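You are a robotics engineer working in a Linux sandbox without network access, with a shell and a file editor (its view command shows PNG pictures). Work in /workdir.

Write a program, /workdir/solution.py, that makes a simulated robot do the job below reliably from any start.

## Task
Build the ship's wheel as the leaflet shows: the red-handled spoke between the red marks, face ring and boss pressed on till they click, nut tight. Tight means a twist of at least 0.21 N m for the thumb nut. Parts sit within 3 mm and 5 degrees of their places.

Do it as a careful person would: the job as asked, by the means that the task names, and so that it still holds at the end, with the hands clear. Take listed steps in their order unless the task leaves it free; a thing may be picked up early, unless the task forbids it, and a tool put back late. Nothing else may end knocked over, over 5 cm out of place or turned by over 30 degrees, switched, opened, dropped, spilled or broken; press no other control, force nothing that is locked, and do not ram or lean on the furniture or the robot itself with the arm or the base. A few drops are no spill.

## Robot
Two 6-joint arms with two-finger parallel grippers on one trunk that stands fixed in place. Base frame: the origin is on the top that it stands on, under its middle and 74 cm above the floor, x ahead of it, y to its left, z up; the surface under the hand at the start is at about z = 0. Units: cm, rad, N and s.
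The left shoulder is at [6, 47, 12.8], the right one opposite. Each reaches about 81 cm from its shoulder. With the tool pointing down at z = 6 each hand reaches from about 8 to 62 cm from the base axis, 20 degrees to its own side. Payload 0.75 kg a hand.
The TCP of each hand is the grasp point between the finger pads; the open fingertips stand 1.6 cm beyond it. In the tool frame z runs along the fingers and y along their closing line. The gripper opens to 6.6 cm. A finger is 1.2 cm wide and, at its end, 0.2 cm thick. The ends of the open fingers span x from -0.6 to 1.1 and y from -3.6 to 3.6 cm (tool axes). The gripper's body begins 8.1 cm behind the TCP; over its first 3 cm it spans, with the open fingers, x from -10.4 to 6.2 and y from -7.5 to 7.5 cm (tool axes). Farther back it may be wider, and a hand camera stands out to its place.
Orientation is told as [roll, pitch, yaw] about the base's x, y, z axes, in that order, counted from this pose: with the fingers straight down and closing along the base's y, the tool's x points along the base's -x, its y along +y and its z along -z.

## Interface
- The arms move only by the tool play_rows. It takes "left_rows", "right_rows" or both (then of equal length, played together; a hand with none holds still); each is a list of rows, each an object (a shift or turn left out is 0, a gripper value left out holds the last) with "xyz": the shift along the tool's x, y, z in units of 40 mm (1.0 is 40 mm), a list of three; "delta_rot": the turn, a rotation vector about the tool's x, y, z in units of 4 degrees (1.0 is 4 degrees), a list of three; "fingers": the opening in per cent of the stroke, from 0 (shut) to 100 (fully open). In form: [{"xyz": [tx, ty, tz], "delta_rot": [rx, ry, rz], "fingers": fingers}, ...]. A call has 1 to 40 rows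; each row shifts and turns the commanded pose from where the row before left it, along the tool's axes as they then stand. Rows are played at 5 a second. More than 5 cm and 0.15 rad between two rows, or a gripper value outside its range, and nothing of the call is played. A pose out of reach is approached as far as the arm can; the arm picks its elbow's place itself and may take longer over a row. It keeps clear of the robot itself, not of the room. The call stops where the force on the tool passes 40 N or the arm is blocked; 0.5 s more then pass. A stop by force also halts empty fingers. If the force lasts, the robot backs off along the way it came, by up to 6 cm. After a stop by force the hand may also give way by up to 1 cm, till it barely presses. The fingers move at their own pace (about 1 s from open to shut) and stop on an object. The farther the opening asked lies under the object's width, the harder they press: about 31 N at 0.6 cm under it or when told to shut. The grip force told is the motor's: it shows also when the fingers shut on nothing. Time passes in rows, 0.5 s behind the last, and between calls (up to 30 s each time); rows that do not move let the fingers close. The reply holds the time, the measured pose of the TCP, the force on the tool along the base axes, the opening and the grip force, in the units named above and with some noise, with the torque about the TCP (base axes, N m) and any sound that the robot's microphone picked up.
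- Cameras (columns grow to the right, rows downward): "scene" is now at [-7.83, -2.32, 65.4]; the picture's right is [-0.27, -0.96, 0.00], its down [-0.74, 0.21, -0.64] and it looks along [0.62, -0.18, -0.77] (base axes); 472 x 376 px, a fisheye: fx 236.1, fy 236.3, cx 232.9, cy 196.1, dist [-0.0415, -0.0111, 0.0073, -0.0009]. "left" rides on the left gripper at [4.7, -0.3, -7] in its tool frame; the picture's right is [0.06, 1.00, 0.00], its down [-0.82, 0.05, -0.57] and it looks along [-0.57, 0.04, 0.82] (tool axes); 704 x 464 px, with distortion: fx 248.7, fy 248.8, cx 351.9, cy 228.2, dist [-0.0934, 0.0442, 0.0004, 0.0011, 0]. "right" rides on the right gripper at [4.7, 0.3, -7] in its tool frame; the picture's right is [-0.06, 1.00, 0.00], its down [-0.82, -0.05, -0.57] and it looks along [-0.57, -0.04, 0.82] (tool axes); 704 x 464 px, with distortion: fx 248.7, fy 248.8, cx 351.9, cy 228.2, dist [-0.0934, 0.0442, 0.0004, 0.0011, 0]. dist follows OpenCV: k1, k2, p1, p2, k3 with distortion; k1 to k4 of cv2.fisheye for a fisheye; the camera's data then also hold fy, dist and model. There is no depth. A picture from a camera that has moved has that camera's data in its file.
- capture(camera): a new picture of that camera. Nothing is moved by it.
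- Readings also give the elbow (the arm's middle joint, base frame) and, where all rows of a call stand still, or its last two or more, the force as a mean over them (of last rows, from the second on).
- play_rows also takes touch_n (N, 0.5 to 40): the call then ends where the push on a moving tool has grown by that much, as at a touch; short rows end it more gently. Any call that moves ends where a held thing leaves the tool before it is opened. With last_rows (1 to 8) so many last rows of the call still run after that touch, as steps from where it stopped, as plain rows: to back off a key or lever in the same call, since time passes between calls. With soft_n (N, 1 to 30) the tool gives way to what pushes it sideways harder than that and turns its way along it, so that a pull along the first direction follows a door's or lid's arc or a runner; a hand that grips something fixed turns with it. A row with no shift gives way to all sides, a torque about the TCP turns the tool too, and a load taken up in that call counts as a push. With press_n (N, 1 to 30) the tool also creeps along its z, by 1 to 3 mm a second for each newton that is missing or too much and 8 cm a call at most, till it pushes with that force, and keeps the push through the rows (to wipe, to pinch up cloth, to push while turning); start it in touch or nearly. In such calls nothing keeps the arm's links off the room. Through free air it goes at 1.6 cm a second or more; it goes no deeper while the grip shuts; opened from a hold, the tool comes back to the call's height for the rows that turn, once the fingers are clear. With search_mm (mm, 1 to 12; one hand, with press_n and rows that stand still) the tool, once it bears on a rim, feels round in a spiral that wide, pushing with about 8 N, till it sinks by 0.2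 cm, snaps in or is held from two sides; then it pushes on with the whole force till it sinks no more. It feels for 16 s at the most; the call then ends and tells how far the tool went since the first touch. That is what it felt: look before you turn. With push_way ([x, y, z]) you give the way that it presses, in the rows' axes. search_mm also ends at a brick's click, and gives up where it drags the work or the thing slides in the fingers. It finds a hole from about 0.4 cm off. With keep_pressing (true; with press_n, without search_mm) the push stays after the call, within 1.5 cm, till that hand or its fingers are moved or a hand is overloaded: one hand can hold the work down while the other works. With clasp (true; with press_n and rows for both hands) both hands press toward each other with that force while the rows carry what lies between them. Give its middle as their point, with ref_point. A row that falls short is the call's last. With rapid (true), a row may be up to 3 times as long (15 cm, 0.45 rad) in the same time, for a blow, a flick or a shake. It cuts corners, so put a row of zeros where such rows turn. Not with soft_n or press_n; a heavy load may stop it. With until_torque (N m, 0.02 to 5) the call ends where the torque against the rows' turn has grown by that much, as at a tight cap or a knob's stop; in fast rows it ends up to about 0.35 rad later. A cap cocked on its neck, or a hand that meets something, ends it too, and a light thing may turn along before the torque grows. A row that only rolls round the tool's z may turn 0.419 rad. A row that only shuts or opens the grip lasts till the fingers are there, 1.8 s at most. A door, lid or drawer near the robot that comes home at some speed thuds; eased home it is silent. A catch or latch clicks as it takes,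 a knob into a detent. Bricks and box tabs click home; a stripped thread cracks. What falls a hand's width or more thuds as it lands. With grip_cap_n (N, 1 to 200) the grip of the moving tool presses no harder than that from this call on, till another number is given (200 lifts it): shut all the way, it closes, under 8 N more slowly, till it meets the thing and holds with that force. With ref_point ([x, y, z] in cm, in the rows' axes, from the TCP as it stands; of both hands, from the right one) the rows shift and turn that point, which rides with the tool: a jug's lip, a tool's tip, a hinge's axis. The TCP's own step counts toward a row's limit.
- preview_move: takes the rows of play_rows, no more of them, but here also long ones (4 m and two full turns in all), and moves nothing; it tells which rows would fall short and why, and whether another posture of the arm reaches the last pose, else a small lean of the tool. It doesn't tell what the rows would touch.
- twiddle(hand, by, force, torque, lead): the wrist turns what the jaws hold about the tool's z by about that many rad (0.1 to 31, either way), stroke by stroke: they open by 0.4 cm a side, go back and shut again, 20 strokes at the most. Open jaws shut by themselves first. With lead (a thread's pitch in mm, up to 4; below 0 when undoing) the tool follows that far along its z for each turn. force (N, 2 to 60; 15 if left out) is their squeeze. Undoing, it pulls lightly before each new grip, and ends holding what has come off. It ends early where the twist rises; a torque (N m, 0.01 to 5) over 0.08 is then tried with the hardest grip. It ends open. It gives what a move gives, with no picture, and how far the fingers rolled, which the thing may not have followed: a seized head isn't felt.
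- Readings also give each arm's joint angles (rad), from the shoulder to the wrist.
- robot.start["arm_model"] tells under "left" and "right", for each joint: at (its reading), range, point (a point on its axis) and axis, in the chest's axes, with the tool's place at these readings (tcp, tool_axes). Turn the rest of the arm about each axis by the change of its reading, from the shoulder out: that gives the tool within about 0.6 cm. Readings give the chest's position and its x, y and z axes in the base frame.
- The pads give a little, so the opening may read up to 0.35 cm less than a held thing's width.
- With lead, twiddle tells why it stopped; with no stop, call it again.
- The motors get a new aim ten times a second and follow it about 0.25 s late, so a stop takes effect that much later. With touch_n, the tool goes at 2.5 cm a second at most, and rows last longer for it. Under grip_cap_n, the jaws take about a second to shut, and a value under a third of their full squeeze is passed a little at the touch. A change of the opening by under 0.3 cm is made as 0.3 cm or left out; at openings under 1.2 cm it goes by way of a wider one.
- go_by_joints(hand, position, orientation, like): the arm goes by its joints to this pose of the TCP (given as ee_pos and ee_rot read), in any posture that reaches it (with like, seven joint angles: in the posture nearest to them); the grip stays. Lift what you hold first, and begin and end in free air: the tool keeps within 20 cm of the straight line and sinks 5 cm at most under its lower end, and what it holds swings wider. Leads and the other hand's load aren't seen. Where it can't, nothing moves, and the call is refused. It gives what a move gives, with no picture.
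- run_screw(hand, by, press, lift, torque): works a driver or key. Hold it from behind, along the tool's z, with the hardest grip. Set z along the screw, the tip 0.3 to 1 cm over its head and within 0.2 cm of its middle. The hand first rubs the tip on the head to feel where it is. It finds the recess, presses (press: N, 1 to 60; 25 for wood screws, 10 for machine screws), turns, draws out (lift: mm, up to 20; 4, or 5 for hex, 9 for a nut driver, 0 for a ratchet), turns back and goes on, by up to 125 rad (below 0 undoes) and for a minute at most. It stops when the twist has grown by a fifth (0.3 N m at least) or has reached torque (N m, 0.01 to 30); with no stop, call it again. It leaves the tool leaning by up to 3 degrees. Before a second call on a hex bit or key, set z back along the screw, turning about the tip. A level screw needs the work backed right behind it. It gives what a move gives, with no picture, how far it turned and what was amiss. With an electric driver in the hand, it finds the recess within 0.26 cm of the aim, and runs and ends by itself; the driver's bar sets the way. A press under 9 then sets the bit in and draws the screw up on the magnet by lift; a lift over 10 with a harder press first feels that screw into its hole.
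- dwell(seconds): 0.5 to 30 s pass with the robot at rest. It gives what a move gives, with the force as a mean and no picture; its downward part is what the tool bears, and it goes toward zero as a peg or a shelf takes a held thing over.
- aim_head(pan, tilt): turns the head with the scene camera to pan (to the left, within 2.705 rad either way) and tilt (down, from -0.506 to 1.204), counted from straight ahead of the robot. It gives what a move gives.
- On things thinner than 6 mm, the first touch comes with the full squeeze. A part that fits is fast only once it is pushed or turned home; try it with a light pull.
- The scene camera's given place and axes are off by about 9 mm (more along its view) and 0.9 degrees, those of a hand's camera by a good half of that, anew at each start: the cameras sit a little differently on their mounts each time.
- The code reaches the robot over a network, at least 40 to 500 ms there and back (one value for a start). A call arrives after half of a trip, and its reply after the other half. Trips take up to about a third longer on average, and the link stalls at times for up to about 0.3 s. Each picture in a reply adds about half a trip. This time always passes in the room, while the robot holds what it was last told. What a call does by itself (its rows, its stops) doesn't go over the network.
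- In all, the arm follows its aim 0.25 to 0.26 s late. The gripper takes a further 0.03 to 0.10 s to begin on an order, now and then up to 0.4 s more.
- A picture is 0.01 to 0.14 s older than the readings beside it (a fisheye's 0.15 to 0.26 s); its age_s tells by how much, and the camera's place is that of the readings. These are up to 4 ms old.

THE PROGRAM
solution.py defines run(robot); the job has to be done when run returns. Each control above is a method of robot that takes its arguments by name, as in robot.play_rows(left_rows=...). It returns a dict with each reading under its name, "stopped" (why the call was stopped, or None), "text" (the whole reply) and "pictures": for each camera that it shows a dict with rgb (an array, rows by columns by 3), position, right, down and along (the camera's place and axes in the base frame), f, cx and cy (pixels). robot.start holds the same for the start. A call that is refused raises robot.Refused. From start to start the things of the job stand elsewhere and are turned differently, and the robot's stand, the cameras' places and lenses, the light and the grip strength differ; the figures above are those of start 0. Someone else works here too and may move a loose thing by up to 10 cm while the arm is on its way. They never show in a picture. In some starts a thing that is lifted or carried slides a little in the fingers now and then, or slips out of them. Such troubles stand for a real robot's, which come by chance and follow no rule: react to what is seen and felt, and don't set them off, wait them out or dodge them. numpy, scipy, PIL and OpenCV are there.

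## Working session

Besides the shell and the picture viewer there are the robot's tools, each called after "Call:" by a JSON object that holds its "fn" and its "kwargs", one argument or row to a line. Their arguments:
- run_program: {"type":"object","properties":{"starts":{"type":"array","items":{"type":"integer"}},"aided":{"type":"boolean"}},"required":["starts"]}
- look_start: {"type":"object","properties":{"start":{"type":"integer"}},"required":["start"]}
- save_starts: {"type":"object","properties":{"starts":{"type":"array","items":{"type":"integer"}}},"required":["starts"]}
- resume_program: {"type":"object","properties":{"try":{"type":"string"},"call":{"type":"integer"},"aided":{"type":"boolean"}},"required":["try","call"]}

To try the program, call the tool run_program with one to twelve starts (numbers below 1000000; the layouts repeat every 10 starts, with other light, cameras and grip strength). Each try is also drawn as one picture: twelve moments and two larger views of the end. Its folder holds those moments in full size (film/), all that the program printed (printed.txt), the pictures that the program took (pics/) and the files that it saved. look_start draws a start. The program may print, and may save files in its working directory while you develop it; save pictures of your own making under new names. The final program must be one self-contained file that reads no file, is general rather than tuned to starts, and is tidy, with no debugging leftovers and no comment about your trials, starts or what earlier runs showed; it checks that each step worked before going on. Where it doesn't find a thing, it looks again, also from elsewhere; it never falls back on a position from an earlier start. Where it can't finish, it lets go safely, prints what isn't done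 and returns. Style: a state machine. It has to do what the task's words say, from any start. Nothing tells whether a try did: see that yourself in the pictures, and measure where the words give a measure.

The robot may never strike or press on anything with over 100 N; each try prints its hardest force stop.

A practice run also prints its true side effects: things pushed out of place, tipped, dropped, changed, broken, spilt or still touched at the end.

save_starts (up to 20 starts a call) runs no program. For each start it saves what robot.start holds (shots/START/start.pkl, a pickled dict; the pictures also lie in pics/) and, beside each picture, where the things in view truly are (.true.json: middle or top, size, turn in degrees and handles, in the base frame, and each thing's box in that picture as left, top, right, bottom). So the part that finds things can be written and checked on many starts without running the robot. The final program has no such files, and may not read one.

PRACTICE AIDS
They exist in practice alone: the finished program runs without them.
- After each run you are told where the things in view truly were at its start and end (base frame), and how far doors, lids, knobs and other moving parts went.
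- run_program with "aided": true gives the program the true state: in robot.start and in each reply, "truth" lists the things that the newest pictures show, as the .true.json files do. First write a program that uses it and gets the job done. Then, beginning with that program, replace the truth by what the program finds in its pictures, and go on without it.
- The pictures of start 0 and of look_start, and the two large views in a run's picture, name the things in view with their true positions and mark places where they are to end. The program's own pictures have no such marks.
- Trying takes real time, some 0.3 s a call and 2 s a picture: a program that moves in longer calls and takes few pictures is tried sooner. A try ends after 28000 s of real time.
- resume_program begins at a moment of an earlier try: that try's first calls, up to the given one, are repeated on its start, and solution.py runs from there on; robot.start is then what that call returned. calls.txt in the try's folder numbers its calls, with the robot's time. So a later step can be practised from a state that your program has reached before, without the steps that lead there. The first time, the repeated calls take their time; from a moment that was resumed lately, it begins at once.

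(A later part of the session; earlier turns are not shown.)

```bash
cd /workdir; cat src/f_job.py
```

```text
# ---------------------------------------------------------------- the job

@dataclass(eq=False)
class Step:
    """One part and its place on the wheel, with how it is handled."""
    part: Part
    place: np.ndarray
    turns: np.ndarray       # turns about its z that leave the place the same
    rolls: tuple            # the same about its x
    grasps: list            # (pose of the tool on the part, cost), each also for the turns
    width: float            # the opening at which it is held
    gape: float             # the opening around it
    hover: float            # the height over its place at which it is lined up
    rest: float             # the height over its place at which it rests before it is fastened
    play: tuple             # how far it shifts and turns in the fingers as a rule, along its own axes
    side: int               # the side on which it is looked for first
    setbacks: int = 0


def grasp_at(point, yaw, pitch=0.0):
    """The tool's pose with the low end of its fingertips on either side of a point."""
    axes = tool_axes(yaw, pitch)
    return pose(point - axes @ (max(0, -1.3 * pitch), 0, 1.6), axes)


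def leaflet_steps():
    clock = np.arange(12) * PI / 6
    rolls = (0, 0.15, -0.15, 0.3, -0.3)
    spoke_grasps = [(pose(rotation=turn([roll, 0, 0])) @ grasp_at(-0.65 * UP, yaw, pitch), abs(pitch) + 0.05 * yaw)
                    for roll, yaw, pitch in product(rolls, (0, PI), rolls + (0.45, -0.45))]
    ring_grasps = [(grasp_at(EYELETS[0] * [1, 1, 0] + 0.05 * UP, yaw), 0) for yaw in (PI / 2, -PI / 2)]
    disc_grasps, boss_grasps = ([(grasp_at(height * UP, 0, pitch), 2 * abs(pitch)) for pitch in (0, 0.2, -0.2, 0.4, -0.4)]
                                for height in (0.17, 0.6))
    spoke_play, disc_play = (0.3, 0.1, 0.05, 0.001, 0.05, 0.02), (0.15, 0.1, 0.1, 0.02, 0.03, 0.001)
    boss_play = (0.15, 0.03, 0.1, 0.001, 0.001, 0.001)
    spokes = [Step(SPOKE if k else RED_SPOKE, level(5.37 * heading(k * PI / 4) + 2.63 * UP, k * PI / 4), clock[:1],
                   rolls, spoke_grasps, 1.25, 3.2, 1.7, 0, spoke_play, 1) for k in range(8)]
    return spokes + [
        Step(RING, level(3.25 * UP, PI / 8), clock[::3], (0,), ring_grasps, 2.0, 4.4, 1.4, 0.25, Ring.DOUBT, -1),
        Step(PLATE, pose(3.28 * UP), clock, (0,), disc_grasps, 5.35, 6.6, 3.3, 0, disc_play, -1),
        Step(NUT, pose(4.27 * UP), clock, (0,), disc_grasps, 2.8, 4.8, 2.35, 0.75, disc_play, -1),
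        Step(BOSS, pose(5.38 * UP), clock, (0,), boss_grasps, 2.45, 4.4, 1.25, 0.2, boss_play, -1)]


def strain(arm, goal):
    """How awkward a pose and the way down to it are; infinite where they can't be had."""
    low, high = arm.reach(goal), arm.reach(shifted(goal, 5 * UP))
    if low is None or high is None:
        return np.inf
    far_ahead = max(0, carry(goal, Arm.BODY)[:, 0].max() - 46)
    return 2 * max(0, 0.85 - high[2]) + 0.03 * abs(low[5]) + 0.8 * arm.crowding(low) + 0.05 * far_ahead


def viewpoint(arm, target, distance, yaw, slant=0.34):
    """A pose in which the hand's camera sees a target, at that slant from the fingers' direction; or None."""
    away = unit((target - arm.shoulder) * [1, 1, 0])
    for lean in (0, 0.15, -0.15, 0.3, -0.3, 0.45, 0.6):
        axes = turn(np.cross(away, UP) * lean) @ tool_axes(yaw, slant - 0.09)
        goal = pose(target - axes @ (distance * turn([0, -slant, 0]) @ UP + arm.mount[:3, 3]), axes)
        joints = arm.reach(goal)
        if joints is not None and arm.crowding(joints) < 0.5 and carry(goal, Arm.BODY)[:, 0].max() < 54:
            return goal
    return None


def park(arm):
    if arm.tool[1, 3] * arm.sign < 28 or arm.tool[2, 3] < 16:
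        arm.travel(pose((26, 33 * arm.sign, 20), tool_axes(0)), 16)


class Job:
    """The state machine. Each state is a method that returns the next one; trouble in any of them leads to recover."""
    PATIENCE = 12
    LOOKOUTS = np.array([(x, y, 2.0) for x in (33, 43, 22) for y in (36, -36, 12, -12)])
    TIGHT, WRIST_FRICTION, SWING = 0.21, 0.08, 2.2

    def __init__(self, robot):
        self.robot = robot
        self.arms = Arm(robot, "right"), Arm(robot, "left")
        self.arm, self.uncalibrated = self.arms[0], list(self.arms)
        self.steps, self.done = leaflet_steps(), []
        self.wheel_at, self.trouble, self.failed = dict.fromkeys(self.arms, pose()), None, None
        self.take_up_step()

    def take_up_step(self):
        self.wheel = Wheel([(step.part.shape, step.place) for step in self.done])
        self.hint = self.lying = self.grasp = self.picked_at = self.held = self.place = None
        self.tried, self.plans, self.goes, self.twist = [], 0, 0, 0
        self.handled = self.pressed = False
        for arm in self.arms:
            arm.heard = ""

    @property
    def step(self):
        return self.steps[0]

    @property
    def part(self):
        return self.step.part

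    @property
    def other(self):
        return self.arms[self.arm is self.arms[0]]

    @property
    def fast(self):
        """Whether the part has clicked home or has been tightened."""
        clicked = any(sound in arm.heard for arm in self.arms for sound in ("snap", "click"))
        return self.twist > self.TIGHT or (clicked and self.part in (RING, BOSS))

    @property
    def holding(self):
        return self.held is not None and 0.55 * self.step.width < self.arm.opening < self.step.width + 0.5

    def run(self):
        state = self.find_wheel
        while state:
            if DEBUG: DEBUG.state(self, state)  #DBG
            try:
                state = state()
            except (Trouble, self.robot.Refused) as trouble:
                print(f"Setback with the {self.part.name}: {trouble}.")
                if DEBUG: DEBUG.trouble(self, trouble)  #DBG
                self.trouble, self.failed = trouble, state
                self.step.setbacks += 1
                state = self.recover if self.step.setbacks < self.PATIENCE else self.give_up

    def use(self, arm):
        self.arm = arm
        park(self.other)

    # The wheel

    def find_wheel(self):
        picture = self.robot.start["pictures"]["scene"]
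        if self.trouble:
            for arm in self.arms:
                park(arm)
            self.robot.aim_head(pan=(0, 0.35, -0.35)[self.step.setbacks % 3], tilt=0.95)
            picture = self.robot.capture(camera="scene")["pictures"]["scene"]
        middle = self.wheel.sweep(View(picture), (28, 0), 30, 0, 1)[0][:3, 3]
        self.note_wheel(self.arm, level(middle, bearing(self.wheel_at[self.arm][:, 0])))
        return self.calibrate if self.uncalibrated else self.survey

    def note_wheel(self, arm, frame):
        """The arms' calibrations differ a little, so each keeps the wheel's pose as it saw it, until the wheel moves."""
        change = offset(self.wheel_at[arm], frame)
        moved_away = norm(change[:2]) > 3.5 or abs(change[5]) > 0.15
        self.wheel_at.update(dict.fromkeys(self.arms if moved_away else [arm], frame))

    def calibrate(self):
        """Calibrates one arm: its camera by its fingers, then its joints by the wheel as seen from several sides."""
        arm = self.uncalibrated[0]
        self.use(arm)
        park(arm)
        views, openings = [], []
        for opening in (2.5, Arm.STROKE):
            arm.set_opening(opening)
            views.insert(0, arm.look())
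            openings.insert(0, arm.opening)
        if arm.calibrate_mount(views, openings) < 0.6:
            arm.travel(pose((30, (10 + 3 * self.step.setbacks) * arm.sign, 20), tool_axes(0)), 16)
            raise Trouble("the fingers can't be made out")
        sightings, yaw_seen, arm.offsets = [], None, np.zeros(6)
        for yaw, distance in ((0, 26), (-1.5, 20), (-2.4, 16), (0.1, 14), (1.2, 18)):
            middle = self.wheel_at[arm][:3, 3]
            goal = viewpoint(arm, middle + 3 * UP, distance, yaw * arm.sign)
            if goal is not None:
                arm.travel(goal, 14)
                view = arm.look()
                fit = self.wheel.find(view, middle, yaw_seen)
                if fit.good():
                    sightings.append((view.joints, inv(view.pose) @ fit.pose))
                    if not arm.calibrate_joints(sightings):
                        raise WheelLost("the sightings of the wheel don't agree")
                    self.note_wheel(arm, arm.tool @ arm.mount @ sightings[-1][1])
                    yaw_seen = bearing(self.wheel_at[arm][:, 0])
                if DEBUG: DEBUG.log("sighting", arm.side, fit.quality, self.wheel_at[arm][:3, 3])  #DBG
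        if len(sightings) < 3:
            raise WheelLost("the wheel can't be made out")
        self.uncalibrated.pop(0)
        return self.calibrate if self.uncalibrated else self.find_part

    def sight_wheel(self, arm, view):
        before = self.wheel_at[arm]
        fit = self.wheel.follow(view, before)
        if not fit.good(0.6, 80):
            fit = max(fit, self.wheel.find(view, before[:3, 3], bearing(before[:, 0])), key=Fit.merit)
        if DEBUG: DEBUG.log("wheel", fit.quality, fit.count, DEBUG.mm(offset(before, fit.pose)), DEBUG.brief(self.wheel))  #DBG
        if not fit.good(0.5, 80) or tilt(fit.pose) > 0.1:
            raise WheelLost("the wheel is not where it was")
        self.note_wheel(arm, fit.pose)

    def seen_in_place(self, step, arm, view):
        """Whether a view shows a part in its place or, as long as it isn't fastened, resting just over it."""
        place = self.wheel_at[arm] @ step.place
        rest = step.rest if step is self.step and not self.fast else 0
        guesses = [shifted(place, height * UP) for height in sorted({0, rest / 2, rest})]
        fit = max(step.part.fit(view, guesses, 4),
                  *(fit_outline(view, step.part.shape, guess, np.repeat([0.03, 0.002], 3), (3, 2, 2)) for guess in guesses),
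                  key=Fit.merit)
        miss = offset(place, fit.pose)
        if DEBUG: DEBUG.log("in place?", step.part.name, fit.quality, fit.count, DEBUG.mm(miss), DEBUG.brief(step.part, step))  #DBG
        return (step.part.confirms(view, fit) and norm(miss[:2]) < 0.25 and -0.7 < miss[2] < rest + 0.35
                and norm(miss[3:]) < (0.03 if step.part is RING else 0.06))

    def survey(self):
        """Looks the wheel over. Spokes that have left their slots are taken up again."""
        arm = self.arm
        self.use(arm)
        arm.set_opening(Arm.STROKE)
        unseen, placed = [] if len(self.done) > 8 or self.fast else list(self.done), self.fast
        for yaw, distance in ((0, 22), (-1.6, 20), (1.2, 20), (-2.6, 20)):
            goal = viewpoint(arm, self.wheel_at[arm][:3, 3] + 3 * UP, distance, yaw * arm.sign)
            if goal is not None:
                arm.travel(goal, 14)
                view = arm.look()
                self.sight_wheel(arm, view)
                unseen = [step for step in unseen if not self.seen_in_place(step, arm, view)]
                placed = placed or (self.handled and self.seen_in_place(self.step, arm, view))
                if not unseen and (placed or yaw or not self.handled):
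                    break
        if unseen:
            self.done = [step for step in self.done if step not in unseen]
            self.steps = unseen + self.steps
            self.take_up_step()
            self.hint, self.handled = (self.wheel_at[arm] @ self.step.place)[:3, 3], True
            raise Trouble("it has left its slot")
        return self.fasten if placed else self.find_part

    # Taking a part

    def find_part(self):
        if self.lying is not None:
            self.tried.append((self.lying[:3, 3], (self.lying @ self.grasp)[:3, :3]))
        self.lying, self.grasp = None, pose()
        start = self.LOOKOUTS[int(self.step.side < 0)] if self.hint is None else self.hint
        lookouts = sorted(self.LOOKOUTS, key=lambda target: norm(target - start))
        for target in lookouts if self.hint is None else [np.clip(start, (18, -44, 2), (46, 44, 2))] + lookouts:
            arm = self.arms[int(target[1] + 8 * self.step.side > 0)]
            goal = viewpoint(arm, target, 30, 0, 0.2)
            if goal is None:
                continue
            self.use(arm)
            arm.set_opening(Arm.STROKE)
            arm.travel(goal)
            fits = self.part.find_all(arm.look(), target, 20, self.to_be_had)
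            if DEBUG: DEBUG.log("found", [(round(float(f.quality), 2), f.pose[:3, 3].round(1).tolist()) for f in fits[:6]])  #DBG
            if fits:
                self.note_lying(max(fits, key=lambda fit: fit.merit() / (1 + len(self.tries_at(fit.pose)))).pose)
                self.plans = 0
                return self.plan_grasp
        raise Trouble("it can't be found")

    def tries_at(self, frame):
        """The tool's axes in the tries that have failed with the part lying there."""
        return [axes for spot, axes in self.tried if norm((spot - frame[:3, 3])[:2]) < 2]

    def to_be_had(self, frame):
        """Whether a part that was seen lies on the table and is none of those in the wheel."""
        built_in = any(self.part.overlap(self.wheel_at[self.arm] @ step.place, frame)
                       for step in self.done if step.part.shape is self.part.shape)
        return frame[0, 3] < 52 and abs(frame[1, 3]) < 62 and not built_in

    def note_lying(self, frame):
        self.lying = frame if tilt(frame) > 0.06 else levelled(frame)
        self.hint = frame[:3, 3]

    def best_place(self, arm, grasp, start, known):
        """The cost and the turn of the place to which a grasp brings the part best; known keeps strains for reuse."""
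        options = []
        for angle, roll in product(self.step.turns, self.step.rolls):
            place = self.step.place @ pose(rotation=turn_z(angle) @ turn([roll, 0, 0]))
            there = self.wheel_at[arm] @ place @ grasp
            key = (there.round(2) + 0.0).tobytes()
            if key not in known:
                known[key] = strain(arm, there) + 3 * abs(there[2, 1]) - 0.1 * (self.part is RING) * there[1, 3] * arm.sign
            options.append((known[key] + 0.03 * abs(wrap(bearing(there[:, 0]) - bearing(start[:, 0]))), place))
        return min(options, key=lambda option: option[0])

    def plan_grasp(self):
        """Chooses the arm and the grasp that serve both for taking and for placing; one that has failed costs more."""
        for arm in (self.arm, self.other):
            lying, known = self.wheel_at[arm] @ inv(self.wheel_at[self.arm]) @ self.lying, {}
            options = []
            for turned in (lying @ level((0, 0, 0), angle) for angle in self.step.turns):
                for grasp, cost in self.step.grasps:
                    start = turned @ grasp
                    cost += strain(arm, start) + 4 * abs(start[2, 1])
                    cost += 0.7 * sum(norm(axes - start[:3, :3]) < 0.8 for axes in self.tries_at(lying))
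                    if np.isfinite(cost):
                        options.append((cost + self.best_place(arm, grasp, start, known)[0], turned, grasp))
< truncated lines 295-309 >
...re, 24)
        if DEBUG: DEBUG.log("lying", fit.quality, fit.count, fit.pose[:3, 3], DEBUG.mm(offset(self.lying, fit.pose)))  #DBG
        unmoved = fit.good(0.75) and norm((fit.pose - before)[:3, 3]) < 1.2
        fits = [fit] if (unmoved or part.confirms(view, fit)) and self.to_be_had(fit.pose) else []
        if not fits or not fit.good(0.7):
            fits += part.find_all(view, before[:3, 3], 12, self.to_be_had)
            if DEBUG: DEBUG.log("  about", [(round(float(f.quality), 2), f.pose[:3, 3].round(1).tolist()) for f in fits[:6]])  #DBG
        fits = [one for one in fits if one.good(0.68 - 0.03 * self.step.setbacks)]
        if not fits or self.plans > 4:
            raise PartLost("it is not where it was")
        self.note_lying(max(fits, key=lambda one: one.merit() * (1.05 if one is fit else 1)).pose)
        change = offset(before, self.lying)
        return norm(change[:3]) < 3 and norm(change[3:]) < 0.12

    def over_grasp(self):
        return lifted(shifted(self.lying @ self.grasp, 4 * UP), 7.5)

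    def approach(self):
        arm = self.arm
        if self.part is RING:
            goal = viewpoint(arm, self.lying[:3, 3], 21, bearing(-(self.lying @ self.grasp)[:, 0]))
            if goal is not None:
                arm.travel(goal)
                if not self.sight_lying():
                    return self.plan_grasp
        arm.travel(self.over_grasp())
        arm.set_opening(self.step.gape)
        for _ in range(4):
            if not self.sight_lying():
                return self.plan_grasp
            miss = difference(self.over_grasp(), arm.tool)
            if norm(miss[:2]) < 0.3 and abs(miss[2]) < 1 and norm(miss[3:]) < 0.04:
                break
            arm.move(self.over_grasp())
        return self.grip

    def grip(self):
        arm, goal = self.arm, self.lying @ self.grasp
        self.handled = True
        arm.settle(shifted(goal, 1.9 * UP), 0.2)
        arm.move(goal, step=0.7)
        arm.ease()
        if difference(arm.tool, goal)[2] > 0.4:
            raise Trouble("something is in the way of the fingers")
        arm.set_opening(0)
        self.picked_at, self.held, self.goes = arm.tool, inv(arm.tool) @ self.lying, 0
        self.held[1, 3] = inv(self.grasp)[1, 3]
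        if DEBUG: DEBUG.log("gripped", arm.opening, DEBUG.mm(offset(inv(self.grasp), self.held)))  #DBG
        self.feel_held()
        arm.move(shifted(arm.tool, 2.8 * UP))
        self.feel_held()
        return self.carry

    def feel_held(self):
        if not self.holding:
            raise Trouble("it is not in the fingers")

    # Putting it on the wheel

    def goal(self, height):
        """The tool's pose for the held part to be that high over its place."""
        return self.wheel_at[self.arm] @ shifted(self.place, height * UP) @ inv(self.held)

    def watch_from_the_side(self, arm):
        axes = turn([-0.5 * arm.sign, 0, 0]) @ tool_axes(0, 0.25)
        eye = self.wheel_at[arm][:3, 3] + 4 * UP - 24 * axes @ [-0.3, 0, 0.95]
        arm.set_opening(Arm.STROKE)
        arm.travel(pose(eye - axes @ arm.mount[:3, 3], axes), 16)

    def carry(self):
        arm = self.arm
        if self.part is RING and not self.goes:
            self.watch_from_the_side(self.other)
            self.sight_wheel(self.other, self.other.look())
        self.place, self.goes = self.best_place(arm, inv(self.held), arm.tool, {})[1], self.goes + 1
        arm.travel(self.goal(5))
        return self.line_up

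    def measure(self, least=0.45):
        """Sees the held part and the wheel in one picture; gives the part's offset from its place."""
        arm = self.arm
        self.feel_held()
        view = arm.look()
        if self.part is RING:
            eye = self.other
            view = eye.look()
            fit = RING.fit(view, [self.wheel_at[eye] @ inv(self.wheel_at[arm]) @ arm.tool @ self.held], 0)
        else:
            eye = arm
            fit = self.part.in_fingers(view, arm.tool, self.held, self.grasp, self.step.play)
        if DEBUG: DEBUG.log("held", fit.quality, fit.count, DEBUG.mm(offset(inv(self.grasp), inv(arm.tool) @ self.wheel_at[arm] @ inv(self.wheel_at[eye]) @ fit.pose)))  #DBG
        if not fit.good(least):
            raise Trouble("it can't be made out in the fingers")
        self.sight_wheel(eye, view.without(self.part.shape, fit.pose))
        on_wheel = inv(self.wheel_at[eye]) @ fit.pose
        self.held = inv(arm.tool) @ self.wheel_at[arm] @ on_wheel
        miss = difference(on_wheel, self.place)
        if self.part not in (RING, SPOKE, RED_SPOKE):
            self.place, miss[5] = self.place @ level((0, 0, 0), miss[5]), 0
        if DEBUG: DEBUG.log("  off", DEBUG.mm(miss), DEBUG.brief(self.part, self.step))  #DBG
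        return miss

    def line_up(self):
        arm, hover = self.arm, self.step.hover
        miss = self.measure()
        if norm(miss[:2]) > 2.5:
            raise Trouble("its place has moved")
        if norm(miss[:2]) > 0.8:
            arm.move(self.goal(miss[2]))
        for round_ in range(10):
            arm.move(self.goal(hover))
            miss, slack = self.measure(), 1 + 0.15 * round_
            if (norm(miss[:2]) < 0.08 * slack and abs(miss[2] - hover) < 0.25 * slack
                    and norm([*miss[3:5], 2 * miss[5]]) < 0.02 * slack):
                return self.lower
        raise Trouble("it can't be lined up")

    def lower(self):
        arm, rest = self.arm, self.step.rest
        for height in (self.step.hover - 1.2, rest)[self.part is not PLATE:]:
            arm.move(self.goal(height - 0.15), step=0.9)
            miss = self.measure(0.3)
            if miss[2] > height + 0.2:
                arm.push(4)
                miss = self.measure(0.3)
            if miss[2] > height + 0.3 or norm(miss[:2]) > 0.3:
                raise Trouble("it has caught on something")
        return self.press_held_boss if self.part is BOSS else self.release

    def release(self):
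        arm = self.arm
        self.held = None
        arm.ease()
        arm.set_opening(min(self.step.width + 1.5, Arm.STROKE))
        arm.move(shifted(arm.tool, 4 * UP))
        return self.check

    def check(self):
        eye = self.other if self.part is RING else self.arm
        view = eye.look()
        self.hint = (self.wheel_at[eye] @ self.step.place)[:3, 3]
        self.sight_wheel(eye, view.without(self.part.shape, self.wheel_at[eye] @ self.step.place))
        if not self.seen_in_place(self.step, eye, view) and not self.fast:
            raise Trouble("it isn't seen in its place")
        return self.fasten

    # Fastening it

    def fasten(self):
        ways = {RING: self.press_ring, NUT: self.screw_nut, BOSS: self.find_part if self.pressed else self.press_loose_boss}
        if self.part in ways and not self.fast:
            return ways[self.part]
        if len(self.steps) == 1:
            return self.finish
        self.done.append(self.steps.pop(0))
        self.take_up_step()
        if self.part is RING:
            self.arm = self.other
            return self.survey
        return self.find_part

    @staticmethod
    def set_down_on(arm, goal):
        arm.set_opening(0)
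        arm.travel(shifted(goal, 1.2 * UP))
        arm.move(shifted(goal, -0.1 * UP), step=0.7)

    def press(self, arms, forces):
        """Pushes harder and harder, up to one stage beyond the click."""
        for force in forces:
            clicked = self.fast
            play({arm: arm.rows_to_push(force, 5) + STILL for arm in arms})
            if DEBUG: DEBUG.log("press", force, self.fast, [(arm.tool[:3, 3], arm.reply[arm.side + "_ft_force"]) for arm in arms])  #DBG
            if clicked:
                break
        play({arm: arm.rows_to_push(0, 5) for arm in arms})

    def press_ring(self):
        """Both hands press on the ring, opposite each other, so that it goes down level."""
        across = heading(PI / 2 + (0, 0.35, -0.35)[self.step.setbacks % 3])
        for arm in (self.arm, self.other):
            outward = arm.sign * across
            spot = self.wheel_at[arm][:3, 3] + 8.5 * outward + 4.7 * UP
            leaning = pose(spot, turn(0.2 * np.cross(UP, outward)))
            self.set_down_on(arm, leaning @ grasp_at(0 * UP, bearing(across) - PI / 2))
        self.press(self.arms, (10, 16, 22, 28))
        for arm in self.arms:
            arm.rise(10.5)
        if not self.fast:
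            raise Trouble("it doesn't click")
        self.watch_from_the_side(self.other)
        return self.check

    def press_held_boss(self):
        self.press([self.arm], (6, 11, 16))
        self.pressed = False
        return self.release

    def press_loose_boss(self):
        """Out of the fingers the boss can right itself on the stud; their shut tips press it home."""
        arm, self.pressed = self.arm, True
        top = carry(self.wheel_at[arm] @ self.step.place, (BOSS_SHAPE.height + self.step.rest) * UP)
        yaw = bearing(top - arm.shoulder)
        self.set_down_on(arm, min((grasp_at(top, yaw, pitch) for pitch in (0, -0.2, -0.4)),
                                  key=lambda goal: strain(arm, goal) + tilt(goal @ pose(rotation=DOWNWARD))))
        self.press([arm], (8, 14, 20, 26))
        arm.rise(11.5)
        if not self.fast:
            raise Trouble("it doesn't click")
        return self.check

    def around_nut(self, height):
        """The upright tool around the nut at that height over its seat, with the wrist wound back for a stroke."""
        nut = carry(self.wheel_at[self.arm] @ self.step.place, height * UP)
        return grasp_at(nut + 0.27 * UP, bearing(nut - self.arm.shoulder) + self.SWING)

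    def sight_nut(self, height):
        """The height over its seat of the nut on the stud."""
        arm = self.arm
        view = arm.look()
        self.sight_wheel(arm, view.without(NUT_SHAPE, self.wheel_at[arm] @ shifted(self.step.place, height * UP)))
        seat = self.wheel_at[arm] @ self.step.place
        fit = max((fit_outline(view, NUT_SHAPE, shifted(seat, start * UP), (0.03, 0.03, 1, 0.005, 0.005, 0.001))
                   for start in (height, 0.1, 0.7)), key=Fit.merit)
        if DEBUG: DEBUG.log("nut", fit.quality, DEBUG.mm(offset(seat, fit.pose)), DEBUG.brief(NUT))  #DBG
        if not fit.good(0.5):
            raise Trouble("it isn't seen on the stud")
        return offset(seat, fit.pose)[2]

    def screw_nut(self):
        """Runs the nut down stroke by stroke with the nearer arm, and tightens it."""
        self.use(min(self.arms, key=lambda arm: norm(self.wheel_at[arm][:3, 3] - arm.shoulder) - 3 * (arm is self.arm)))
        arm, heights, twists = self.arm, [self.step.rest], []
        arm.set_opening(self.step.gape)
        arm.travel(shifted(self.around_nut(heights[-1]), 2 * UP))
        while len(twists) < 3 and self.twist < self.TIGHT + 0.07:
            heights.append(self.sight_nut(heights[-1]))
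            if len(heights) > 22 or (len(heights) > 6 and heights[-1] > max(0.1, heights[-6] - 0.12)):
                raise Trouble("it doesn't run down the thread")
            arm.settle(self.around_nut(heights[-1]), 0.1)
            arm.set_opening(0)
            if abs(arm.opening - self.step.width) > 0.35:
                raise Trouble("it is not in the fingers")
            start = arm.joints[5]
            play({arm: arm.rows_to_push(4, 3)})
            stroke = arm.rows_to_roll(2 * self.SWING, 0.3 if heights[-1] > 0.25 else 0.14)
            if play({arm: stroke}, until_torque=0.12) and heights[-1] < 0.25:
                twists.append(self.tighten())
                self.twist = max(twists)
            arm.ease()
            arm.set_opening(self.step.gape)
            if len(twists) < 3 and self.twist < self.TIGHT + 0.07:
                play({arm: arm.rows_to_roll(-abs(arm.joints[5] - start), 0.35) + STILL})
        arm.move(shifted(arm.tool, 4 * UP))
        if not self.fast:
            raise Trouble("it doesn't get tight")
        return self.check

    def tighten(self):
        """Creeps on with the nut, pressing the wheel onto the table so that it stays; gives the greatest twist."""
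        arm, twist = self.arm, 0
        height = arm.tool[2, 3]
        arm.push(10)
        for _ in range(13):
            play({arm: arm.rows_to_roll(0.04, 0.03) + STILL})
            if DEBUG: DEBUG.log("creep", arm.tool[2, 3] - height, arm.opening, arm.reply[arm.side + "_ft_force"], arm.reply[arm.side + "_moment"])  #DBG
            if arm.tool[2, 3] < height - 0.3:
                break
            twist = max(twist, arm.reply[arm.side + "_moment"][2] - self.WRIST_FRICTION)
            if twist > self.TIGHT + 0.07:
                break
        return twist

    # After trouble, and the end

    def put_back(self):
        """Sets the held part down where it was taken from."""
        arm = self.arm
        if self.part is RING:
            park(self.other)
        goal = self.lying @ inv(self.held)
        goal = goal if arm.solve(goal) is not None else self.picked_at
        arm.travel(shifted(goal, 2 * UP))
        arm.move(goal, step=0.7)
        self.hint, self.handled = self.lying[:3, 3], False

    def free_hands(self):
        """Lets go where the hands are and lifts them."""
        self.held = None
        for arm in (self.arm, self.other):
            arm.ease()
            if arm is self.arm and arm.opening < self.step.gape - 0.3:
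                arm.set_opening(self.step.gape)
            arm.rise(11.5)

    def recover(self):
        """A part that is still held gets further goes and is then put back. Else the hands let go and look anew."""
        if isinstance(self.trouble, PartLost):
            return self.find_part
        self.arm.ease()
        if self.holding and not self.fast:
            if self.goes < 3 and not isinstance(self.trouble, WheelLost):
                return self.carry
            if self.failed != self.recover:
                self.put_back()
        elif self.held is not None:
            self.hint = (self.arm.tool @ self.held)[:3, 3] * [1, 1, 0] + 2 * UP
        self.free_hands()
        return self.find_wheel if self.uncalibrated or isinstance(self.trouble, WheelLost) else self.survey

    def withdraw(self):
        for arm in (self.arm, self.other):
            try:
                park(arm)
            except (Trouble, self.robot.Refused) as trouble:
                print(f"The {arm.side} hand stays where it is: {trouble}.")

    def give_up(self):
        for action in (self.put_back, self.free_hands)[not self.holding or self.fast:]:
            try:
                action()
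            except (Trouble, self.robot.Refused) as trouble:
                print(f"While letting go: {trouble}.")
        self.withdraw()
        print("Not done: " + ", ".join(step.part.name for step in self.steps) + ".")

    def finish(self):
        self.withdraw()
        print("The wheel is built.")


def run(robot):
    Job(robot).run()
```

```bash
cd /workdir; sed -n 290,312p src/f_job.py; cat src/e_arm.py
```

```text
                    start = turned @ grasp
                    cost += strain(arm, start) + 4 * abs(start[2, 1])
                    cost += 0.7 * sum(norm(axes - start[:3, :3]) < 0.8 for axes in self.tries_at(lying))
                    if np.isfinite(cost):
                        options.append((cost + self.best_place(arm, grasp, start, known)[0], turned, grasp))
            cost, turned, grasp = min(options, key=lambda option: option[0], default=(np.inf, None, None))
            if np.isfinite(cost):
                self.use(arm)
                self.lying, self.grasp, self.plans = turned, grasp, self.plans + 1
                if DEBUG: DEBUG.log("grasp", arm.side, cost, (turned @ grasp)[:3, 2], tilt(lying))  #DBG
                return self.approach
        raise PartLost("it is out of reach")

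    def sight_lying(self):
        """Brings the pose of the part to be taken up to date; tells whether the grasp as planned still suits it."""
        view, part, before = self.arm.look(), self.part, self.lying
        if part is RING and norm(view.eye - before[:3, 3]) < 19:
            fit = fit_outline(view, RING_SHAPE, before, (0.2, 0.2, 0.1, 0.002, 0.002, 0.005), (3, 2, 2))
        else:
            fit = part.locate(view, before, 24)
        if DEBUG: DEBUG.log("lying", fit.quality, fit.count, fit.pose[:3, 3], DEBUG.mm(offset(self.lying, fit.pose)))  #DBG
        unmoved = fit.good(0.75) and norm((fit.pose - before)[:3, 3]) < 1.2
        fits = [fit] if (unmoved or part.confirms(view, fit)) and self.to_be_had(fit.pose) else []


# ---------------------------------------------------------------- the arms

STILL = [{}] * 3


class Chain:
    """The kinematics of one arm."""
    LIVE = [0, 1, 3, 4, 5, 6]

    def __init__(self, model, chest):
        self.at, self.limits = np.array(model["at"])[self.LIVE], np.array(model["range"])[self.LIVE]
        self.points = np.array(model["point"])[self.LIVE] + chest
        self.axes = unit(np.array(model["axis"])[self.LIVE])
        self.home = pose(model["tcp"] + chest, Rotation.from_matrix(np.array(model["tool_axes"]).T).as_matrix())

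    def unfold(self, joints):
        """The tool's pose, and a point and the axis of each joint."""
        frame, points, axes = np.eye(4), [], []
        for axis, point, change in zip(self.axes, self.points, joints - self.at):
            points.append(carry(frame, point))
            axes.append(frame[:3, :3] @ axis)
            rotation = turn(axis * change)
            frame = frame @ pose(point - rotation @ point, rotation)
        return frame @ self.home, np.array(points), np.array(axes)

    def forward(self, joints):
        return self.unfold(joints)[0]

    def jacobian(self, joints):
        tool, points, axes = self.unfold(joints)
        return np.c_[np.cross(axes, tool[:3, 3] - points), axes].T

    def inverse(self, goal, seed):
        """The joint angles next to seed that give a pose; None where it is out of reach."""
        joints = np.array(seed, float)
        for _ in range(40):
            step = np.linalg.lstsq(self.jacobian(joints), difference(goal, self.forward(joints)), rcond=None)[0]
            joints += step * min(1, 0.4 / (np.abs(step).max() + 1e-9))
            if np.abs(step).max() < 1e-4:
                return joints
        return None


def finger_outline(opening):
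    """The fingers' edges in the tool's frame, each running so that the finger lies on the side of its normal."""
    edges = []
    for side in (1, -1):
        y = opening / 2
        for start, end, count in (((0.811, y, 1.6), (-0.169, y, 1.6), 6), ((-0.169, y, 1.6), (-2.57, y + 0.666, -5), 24),
                                  ((1.433, y + 1.551, -1.5), (0.811, y + 0.197, 1.6), 20)):
            ends = np.array([start, end]) * [1, side, 1]
            edges.append(line_edge(*ends[::side], count))
    return np.vstack(edges)


class Arm:
    """One arm with its camera. Its goals and views are in true poses, as far as its calibration goes."""
    STROKE = 6.6
    STIFFNESS = np.array([390.0, 280.0, 400.0, 120.0, 160.0, 40.0])
    SAG = np.array([0, 0.5, 0.22, 0.65, 0.33, 0]) / 1000
    FRICTION = np.array([3.3, 5.7, 3, 3.4, 3.8, 3.3]) / 1000
    LOAD_FRICTION = np.array([0, 0.33, 0.165, 0, 0, 0]) / 1000
    BODY = np.array([(-10.4, 0, -9), (6.2, 0, -8)] + [(x, y, -9) for x in (-3, 3) for y in (-7.5, 7.5)])
    HAND = np.vstack([BODY] + [[(x, y, -1), (1.3 * x, 1.3 * y, -6.5)] for x in (-3, 3) for y in (-6, 6)])

    def __init__(self, robot, side):
        self.robot, self.side = robot, side
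        self.sign = 1 if side == "left" else -1
        self.chain = Chain(robot.start["arm_model"][side], np.array(robot.start["chest position"]))
        sin, cos = np.sin(0.6127), np.cos(0.6127)
        self.given_mount = (pose(rotation=turn_z(-0.0602 * self.sign))
                            @ pose((4.75, 0, -7.027), [[0, -cos, -sin], [1, 0, 0], [0, -sin, cos]]))
        self.mount = self.finger_mount = self.given_mount
        self.offsets, self.heard = np.zeros(6), ""
        self.take(robot.start)
        self.upright = self.joints.copy()
        self.note_stop()

    @property
    def shoulder(self):
        return self.chain.points[1]

    @property
    def tool(self):
        return self.chain.forward(self.joints + self.offsets)

    def take(self, reply):
        self.reply = reply
        read = pose(reply[self.side + "_ee_pos"],
                    Rotation.from_euler("xyz", reply[self.side + "_ee_rot"]).as_matrix() @ DOWNWARD)
        angles = np.array(reply[self.side + "_joint angles"])[Chain.LIVE]
        solved = self.chain.inverse(read, angles)
        self.joints = angles if solved is None else solved
        self.opening = reply[self.side + "_opening"]
        self.heard += str(reply.get("heard") or "")

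    # Seeing

    def look(self):
        reply = self.robot.capture(camera=self.side)
        self.heard += str(reply.get("heard") or "")
        view = View(reply["pictures"][self.side])
        view.joints, view.tool = self.joints, self.tool
        view.pose = view.tool @ self.mount
        for side in (1, -1):
            y = self.opening / 2
            corners = [(-2.57, y + 0.67, -5), (-0.17, y, 1.6), (0.81, y, 1.6), (0.81, y + 0.2, 1.6), (1.57, y + 1.86, -2.2),
                       (1.57, y + 5, -2.2), (1.57, y + 9, -2.2), (-2.57, y + 9, -5), (-2.57, y + 4, -5)]
            view.hide(view.project(carry(view.tool, np.array(corners) * [1, side, 1])))
        if DEBUG: DEBUG.view(self, view)  #DBG
        return view

    def calibrate_mount(self, views, openings):
        """Finds where the camera sits on the hand from the fingers' outline; gives the share of it that was found."""
        def placed(view, opening, change):
            view.pose = pose(self.given_mount[:3, 3] + change[:3], turn(change[3:]) @ self.given_mount[:3, :3])
            return view.place_edges(np.eye(4), finger_outline(opening))

        def contrast(change):
            pixels, normals = placed(views[0], openings[0], change)
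            return (views[0].sample(pixels - 3 * normals, shade) - views[0].sample(pixels + 3 * normals, shade)).mean()

        def misses(change):
            return np.concatenate([((placed(view, opening, change)[0] - targets) * normals).sum(1) * weights
                                   for view, opening, targets, normals, weights in matches])

        shade = cv2.GaussianBlur(np.clip(views[0].image.max(2), 50, 120), (0, 0), 2)
        steps = np.arange(-1.5, 1.51, 0.15)
        change = max((np.array([x, y, z, 0, 0, 0]) for x in steps for y in steps[3:-3] for z in steps[::2]), key=contrast)
        for reach in (6, 4, 3, 2):
            matches = []
            for view, opening in zip(views, openings):
                pixels, normals = placed(view, opening, change)
                targets, strength = view.find_edges(pixels, normals, reach, darker_ahead=True)
                matches.append((view, opening, targets, normals, np.sqrt(np.minimum(strength / 0.15, 1))))
            change = least_squares(lambda six: np.r_[misses(six), 0.3 * six / [0.5, 0.5, 0.5, 0.006, 0.006, 0.006]],
                                   change, loss="cauchy", f_scale=0.3 * reach).x
        share = np.mean(np.abs(misses(change)) < 0.7)
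        self.mount = self.finger_mount = views[0].pose
        return share

    def calibrate_joints(self, sightings):
        """Fits the joints' offsets to sightings (joint angles, pose in the camera) of the wheel, if these agree."""
        top = pose(WheelShape.TOP * UP)

        def misses(values):
            wheel = level((values[12], values[13], 0), values[14]) @ top
            mount = self.finger_mount @ nudge(values[6:12])
            return np.array([difference(self.chain.forward(joints + values[:6]) @ mount @ seen @ top, wheel)
                             for joints, seen in sightings])

        first = self.chain.forward(sightings[0][0] + self.offsets) @ self.mount @ sightings[0][1]
        doubt = [0.015, 0.015, 0.015, 0.05, 0.05, 0.05, 0.05, 0.05, 0.1, 0.003, 0.003, 0.003]
        values = least_squares(lambda values: np.r_[(misses(values) / np.repeat([0.07, 0.004], 3)).ravel(),
                                                    values[:12] / doubt],
                               np.r_[self.offsets, np.zeros(6), first[:2, 3], bearing(first[:, 0])], loss="soft_l1").x
        agree = (np.abs(misses(values)[:, :3]) < [0.4, 0.4, 0.9]).all() and np.abs(values[:3]).max() < 0.05
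        if DEBUG: DEBUG.log("calibration", self.side, np.degrees(values[:6]), values[6:], misses(values).std(0))  #DBG
        if agree:
            self.offsets, self.mount = values[:6], self.finger_mount @ nudge(values[6:12])
        return agree

    # Reach

    def solve(self, goal, margin=0.0):
        """The joint readings for a true pose of the tool, that far from the joints' limits and from a stretched arm."""
        joints = self.chain.inverse(goal, self.upright)
        if joints is None:
            return None
        joints = wrap(joints - self.offsets)
        room = np.r_[joints - self.chain.limits[:, 0], self.chain.limits[:, 1] - joints, joints[2] - 0.45, joints[4] - 0.05]
        return joints if room.min() > margin else None

    def crowding(self, joints):
        """By how much hand or elbow come nearer than they should to the arm's base, the trunk or the wall on the left."""
        tool, points, _ = self.chain.unfold(joints)
        hand, elbow = carry(tool, self.HAND), points[2]
        from_base = np.maximum(np.abs(hand - self.shoulder)[:, :2].max(1) - 9.3, hand[:, 2] - 10.5).min()
        return max(0, 1.5 - from_base, 9.5 - norm(hand[:, :2], axis=1).min(), hand[:, 1].max() - 58, elbow[1] - 51)

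    def reach(self, goal):
        """The joint readings for a pose that the arm can work in, with the hand's body clear of the table; or None."""
        joints = self.solve(goal, 0.09)
        clear = joints is not None and self.crowding(joints) < 2.5 and carry(goal, self.BODY)[:, 2].min() > 6.5
        return joints if clear else None

    def over(self, frame, height):
        """The pose at that height over a frame, or as high over it as the arm reaches."""
        higher = (lifted(frame, reached) for reached in np.arange(height, frame[2, 3], -1.5))
        return next((one for one in higher if self.solve(one, 0.05) is not None), frame)

    def path_to(self, goals, step):
        """Joint readings along straight lines through the goals."""
        path = [self.joints]
        for goal in goals:
            first, last = path[-1], self.solve(goal)
            if last is None:
                raise Trouble(f"the {self.side} hand can't reach {goal[:3, 3].round()}")
            start = self.chain.forward(first + self.offsets)[:3, 3]
            count = int(max(norm(goal[:3, 3] - start) / step, np.abs(last - first).max() / 0.13)) + 1
            for share in np.arange(1, count + 1) / count:
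                between = first + share * (last - first) + self.offsets
                frame = pose(start + share * (goal[:3, 3] - start), self.chain.forward(between)[:3, :3])
                solved = self.chain.inverse(frame, between)
                path.append((between if solved is None else solved) - self.offsets)
        return path

    # The motors' aim

    def led(self, joints, ways=0):
        """The aim that holds the joints at these angles against their load, or brings them there those ways."""
        _, points, axes = self.chain.unfold(joints)
        levers = (np.cross(UP, points[5] - points) * axes).sum(1)
        return joints - self.SAG * levers + ways * (self.FRICTION + self.LOAD_FRICTION * np.abs(levers))

    def note_stop(self):
        """After a stop, the aim is only roughly known."""
        self.aim = self.chain.forward(self.led(self.joints))

    def rows_to(self, aims, least=1):
        """Rows that lead the aim through the given joint angles, at least so many for each."""
        rows = []
        for aim in map(self.chain.forward, aims):
            step = inv(self.aim) @ aim
            spin = turn_vector(step[:3, :3])
            count = max(least, int(max(norm(step[:3, 3]) / 4.8, norm(spin) / 0.145)) + 1)
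            rows += [{"xyz": (turn(-spin * i / count) @ step[:3, 3] / count / 4).tolist(),
                      "delta_rot": (np.degrees(spin) / count / 4).tolist()} for i in range(count)]
            self.aim = aim
        return rows

    def rows_to_push(self, force, count):
        """Rows that bring the tool's push on what it rests on to that many newtons, straight down."""
        give = self.chain.jacobian(self.joints)[:3].T @ (-force * UP) / 100 / self.STIFFNESS
        return self.rows_to([self.led(self.joints, np.clip(give / 0.01, -1, 1)) + give], count)

    def rows_to_roll(self, angle, step):
        """Rows that only roll the wrist, by about that step each."""
        count = int(abs(angle) / step) + 1
        self.aim = self.aim @ pose(rotation=turn_z(angle))
        return [{"delta_rot": [0, 0, np.degrees(angle) / count / 4]}] * count

    def aim_at(self, angles):
        """Sets the aim to near joint angles. Going by the joints does that exactly, while rows let it drift."""
        aim = self.chain.forward(angles)
        try:
            self.take(self.robot.go_by_joints(
                hand=self.side, position=aim[:3, 3].tolist(), like=np.insert(angles, 2, 0).tolist(),
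                orientation=Rotation.from_matrix(aim[:3, :3] @ DOWNWARD).as_euler("xyz").tolist()))
        except self.robot.Refused:
            play({self: self.rows_to([angles], 2)})
        self.aim = aim
        if self.reply["stopped"]:
            self.note_stop()
            raise Trouble(f"a move was stopped: {self.reply['stopped']}")

    # Moving

    def ease(self):
        """Stays where it is, and takes the push and the twist off what the tool touches."""
        self.aim_at(self.led(self.joints))

    def move(self, goal, step=3.0):
        """Goes to a near pose in exact, straight steps, once the motors have taken up the joints' friction.

        On the way down it ends where something holds the tool back.
        """
        path = self.path_to([goal], step)
        for joints, ahead in zip(path, path[1:2] + path[1:]):
            change = ahead - self.joints
            self.aim_at(self.led(joints, np.sign(change) * (np.abs(change) > 0.001)))
            if DEBUG: DEBUG.step(self, joints, change)  #DBG
            if (self.chain.forward(self.joints) - self.chain.forward(joints))[2, 3] > 0.5:
                break

    def settle(self, goal, tolerance):
        """Goes to a near pose and corrects what is left, going by the readings."""
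        for _ in range(3):
            if norm(difference(goal, self.tool)[:3]) > tolerance:
                self.move(goal)

    def rise(self, height):
        if self.tool[2, 3] < height - 1:
            self.move(self.over(self.tool, height))

    def travel(self, goal, height=11.0):
        """Goes to a pose at the given height; where the direct way is crowded, also by way of the open table."""
        self.rise(height)
        self.ease()
        over = self.over(goal, height)
        detour = [shifted(end, np.r_[(33, 36 * self.sign) - end[:2, 3], 0]) for end in (self.tool, over)]
        path = self.path_to([over], 3)
        around = self.path_to([frame for frame in detour if self.solve(frame) is not None] + [over], 3)
        if max(map(self.crowding, around)) + 0.5 < max(map(self.crowding, path)):
            path = around
        play({self: self.rows_to([self.led(joints) for joints in path[1:]])})
        self.move(goal)

    def set_opening(self, opening):
        play({self: [{"fingers": 100 * opening / self.STROKE}] * 2})

    def push(self, force):
        play({self: self.rows_to_push(force, 4) + STILL})


def play(rows, **options):
    """Plays rows, given by arm. Tells whether the torque that was asked for ended them; any other stop is trouble."""
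    for first in range(0, max(map(len, rows.values())), 40):
        reply = next(iter(rows)).robot.play_rows(
            **{arm.side + "_rows": rows[arm][first:first + 40] for arm in rows}, **options)
        stopped = reply["stopped"] or next((key for key in reply if "out of reach" in key), None)
        for arm in rows:
            arm.take(reply)
            if stopped:
                arm.note_stop()
        if stopped and "until_torque" in options and "torque" in stopped:
            return True
        if stopped:
            raise Trouble(f"a move was stopped: {stopped}")
    return False
```

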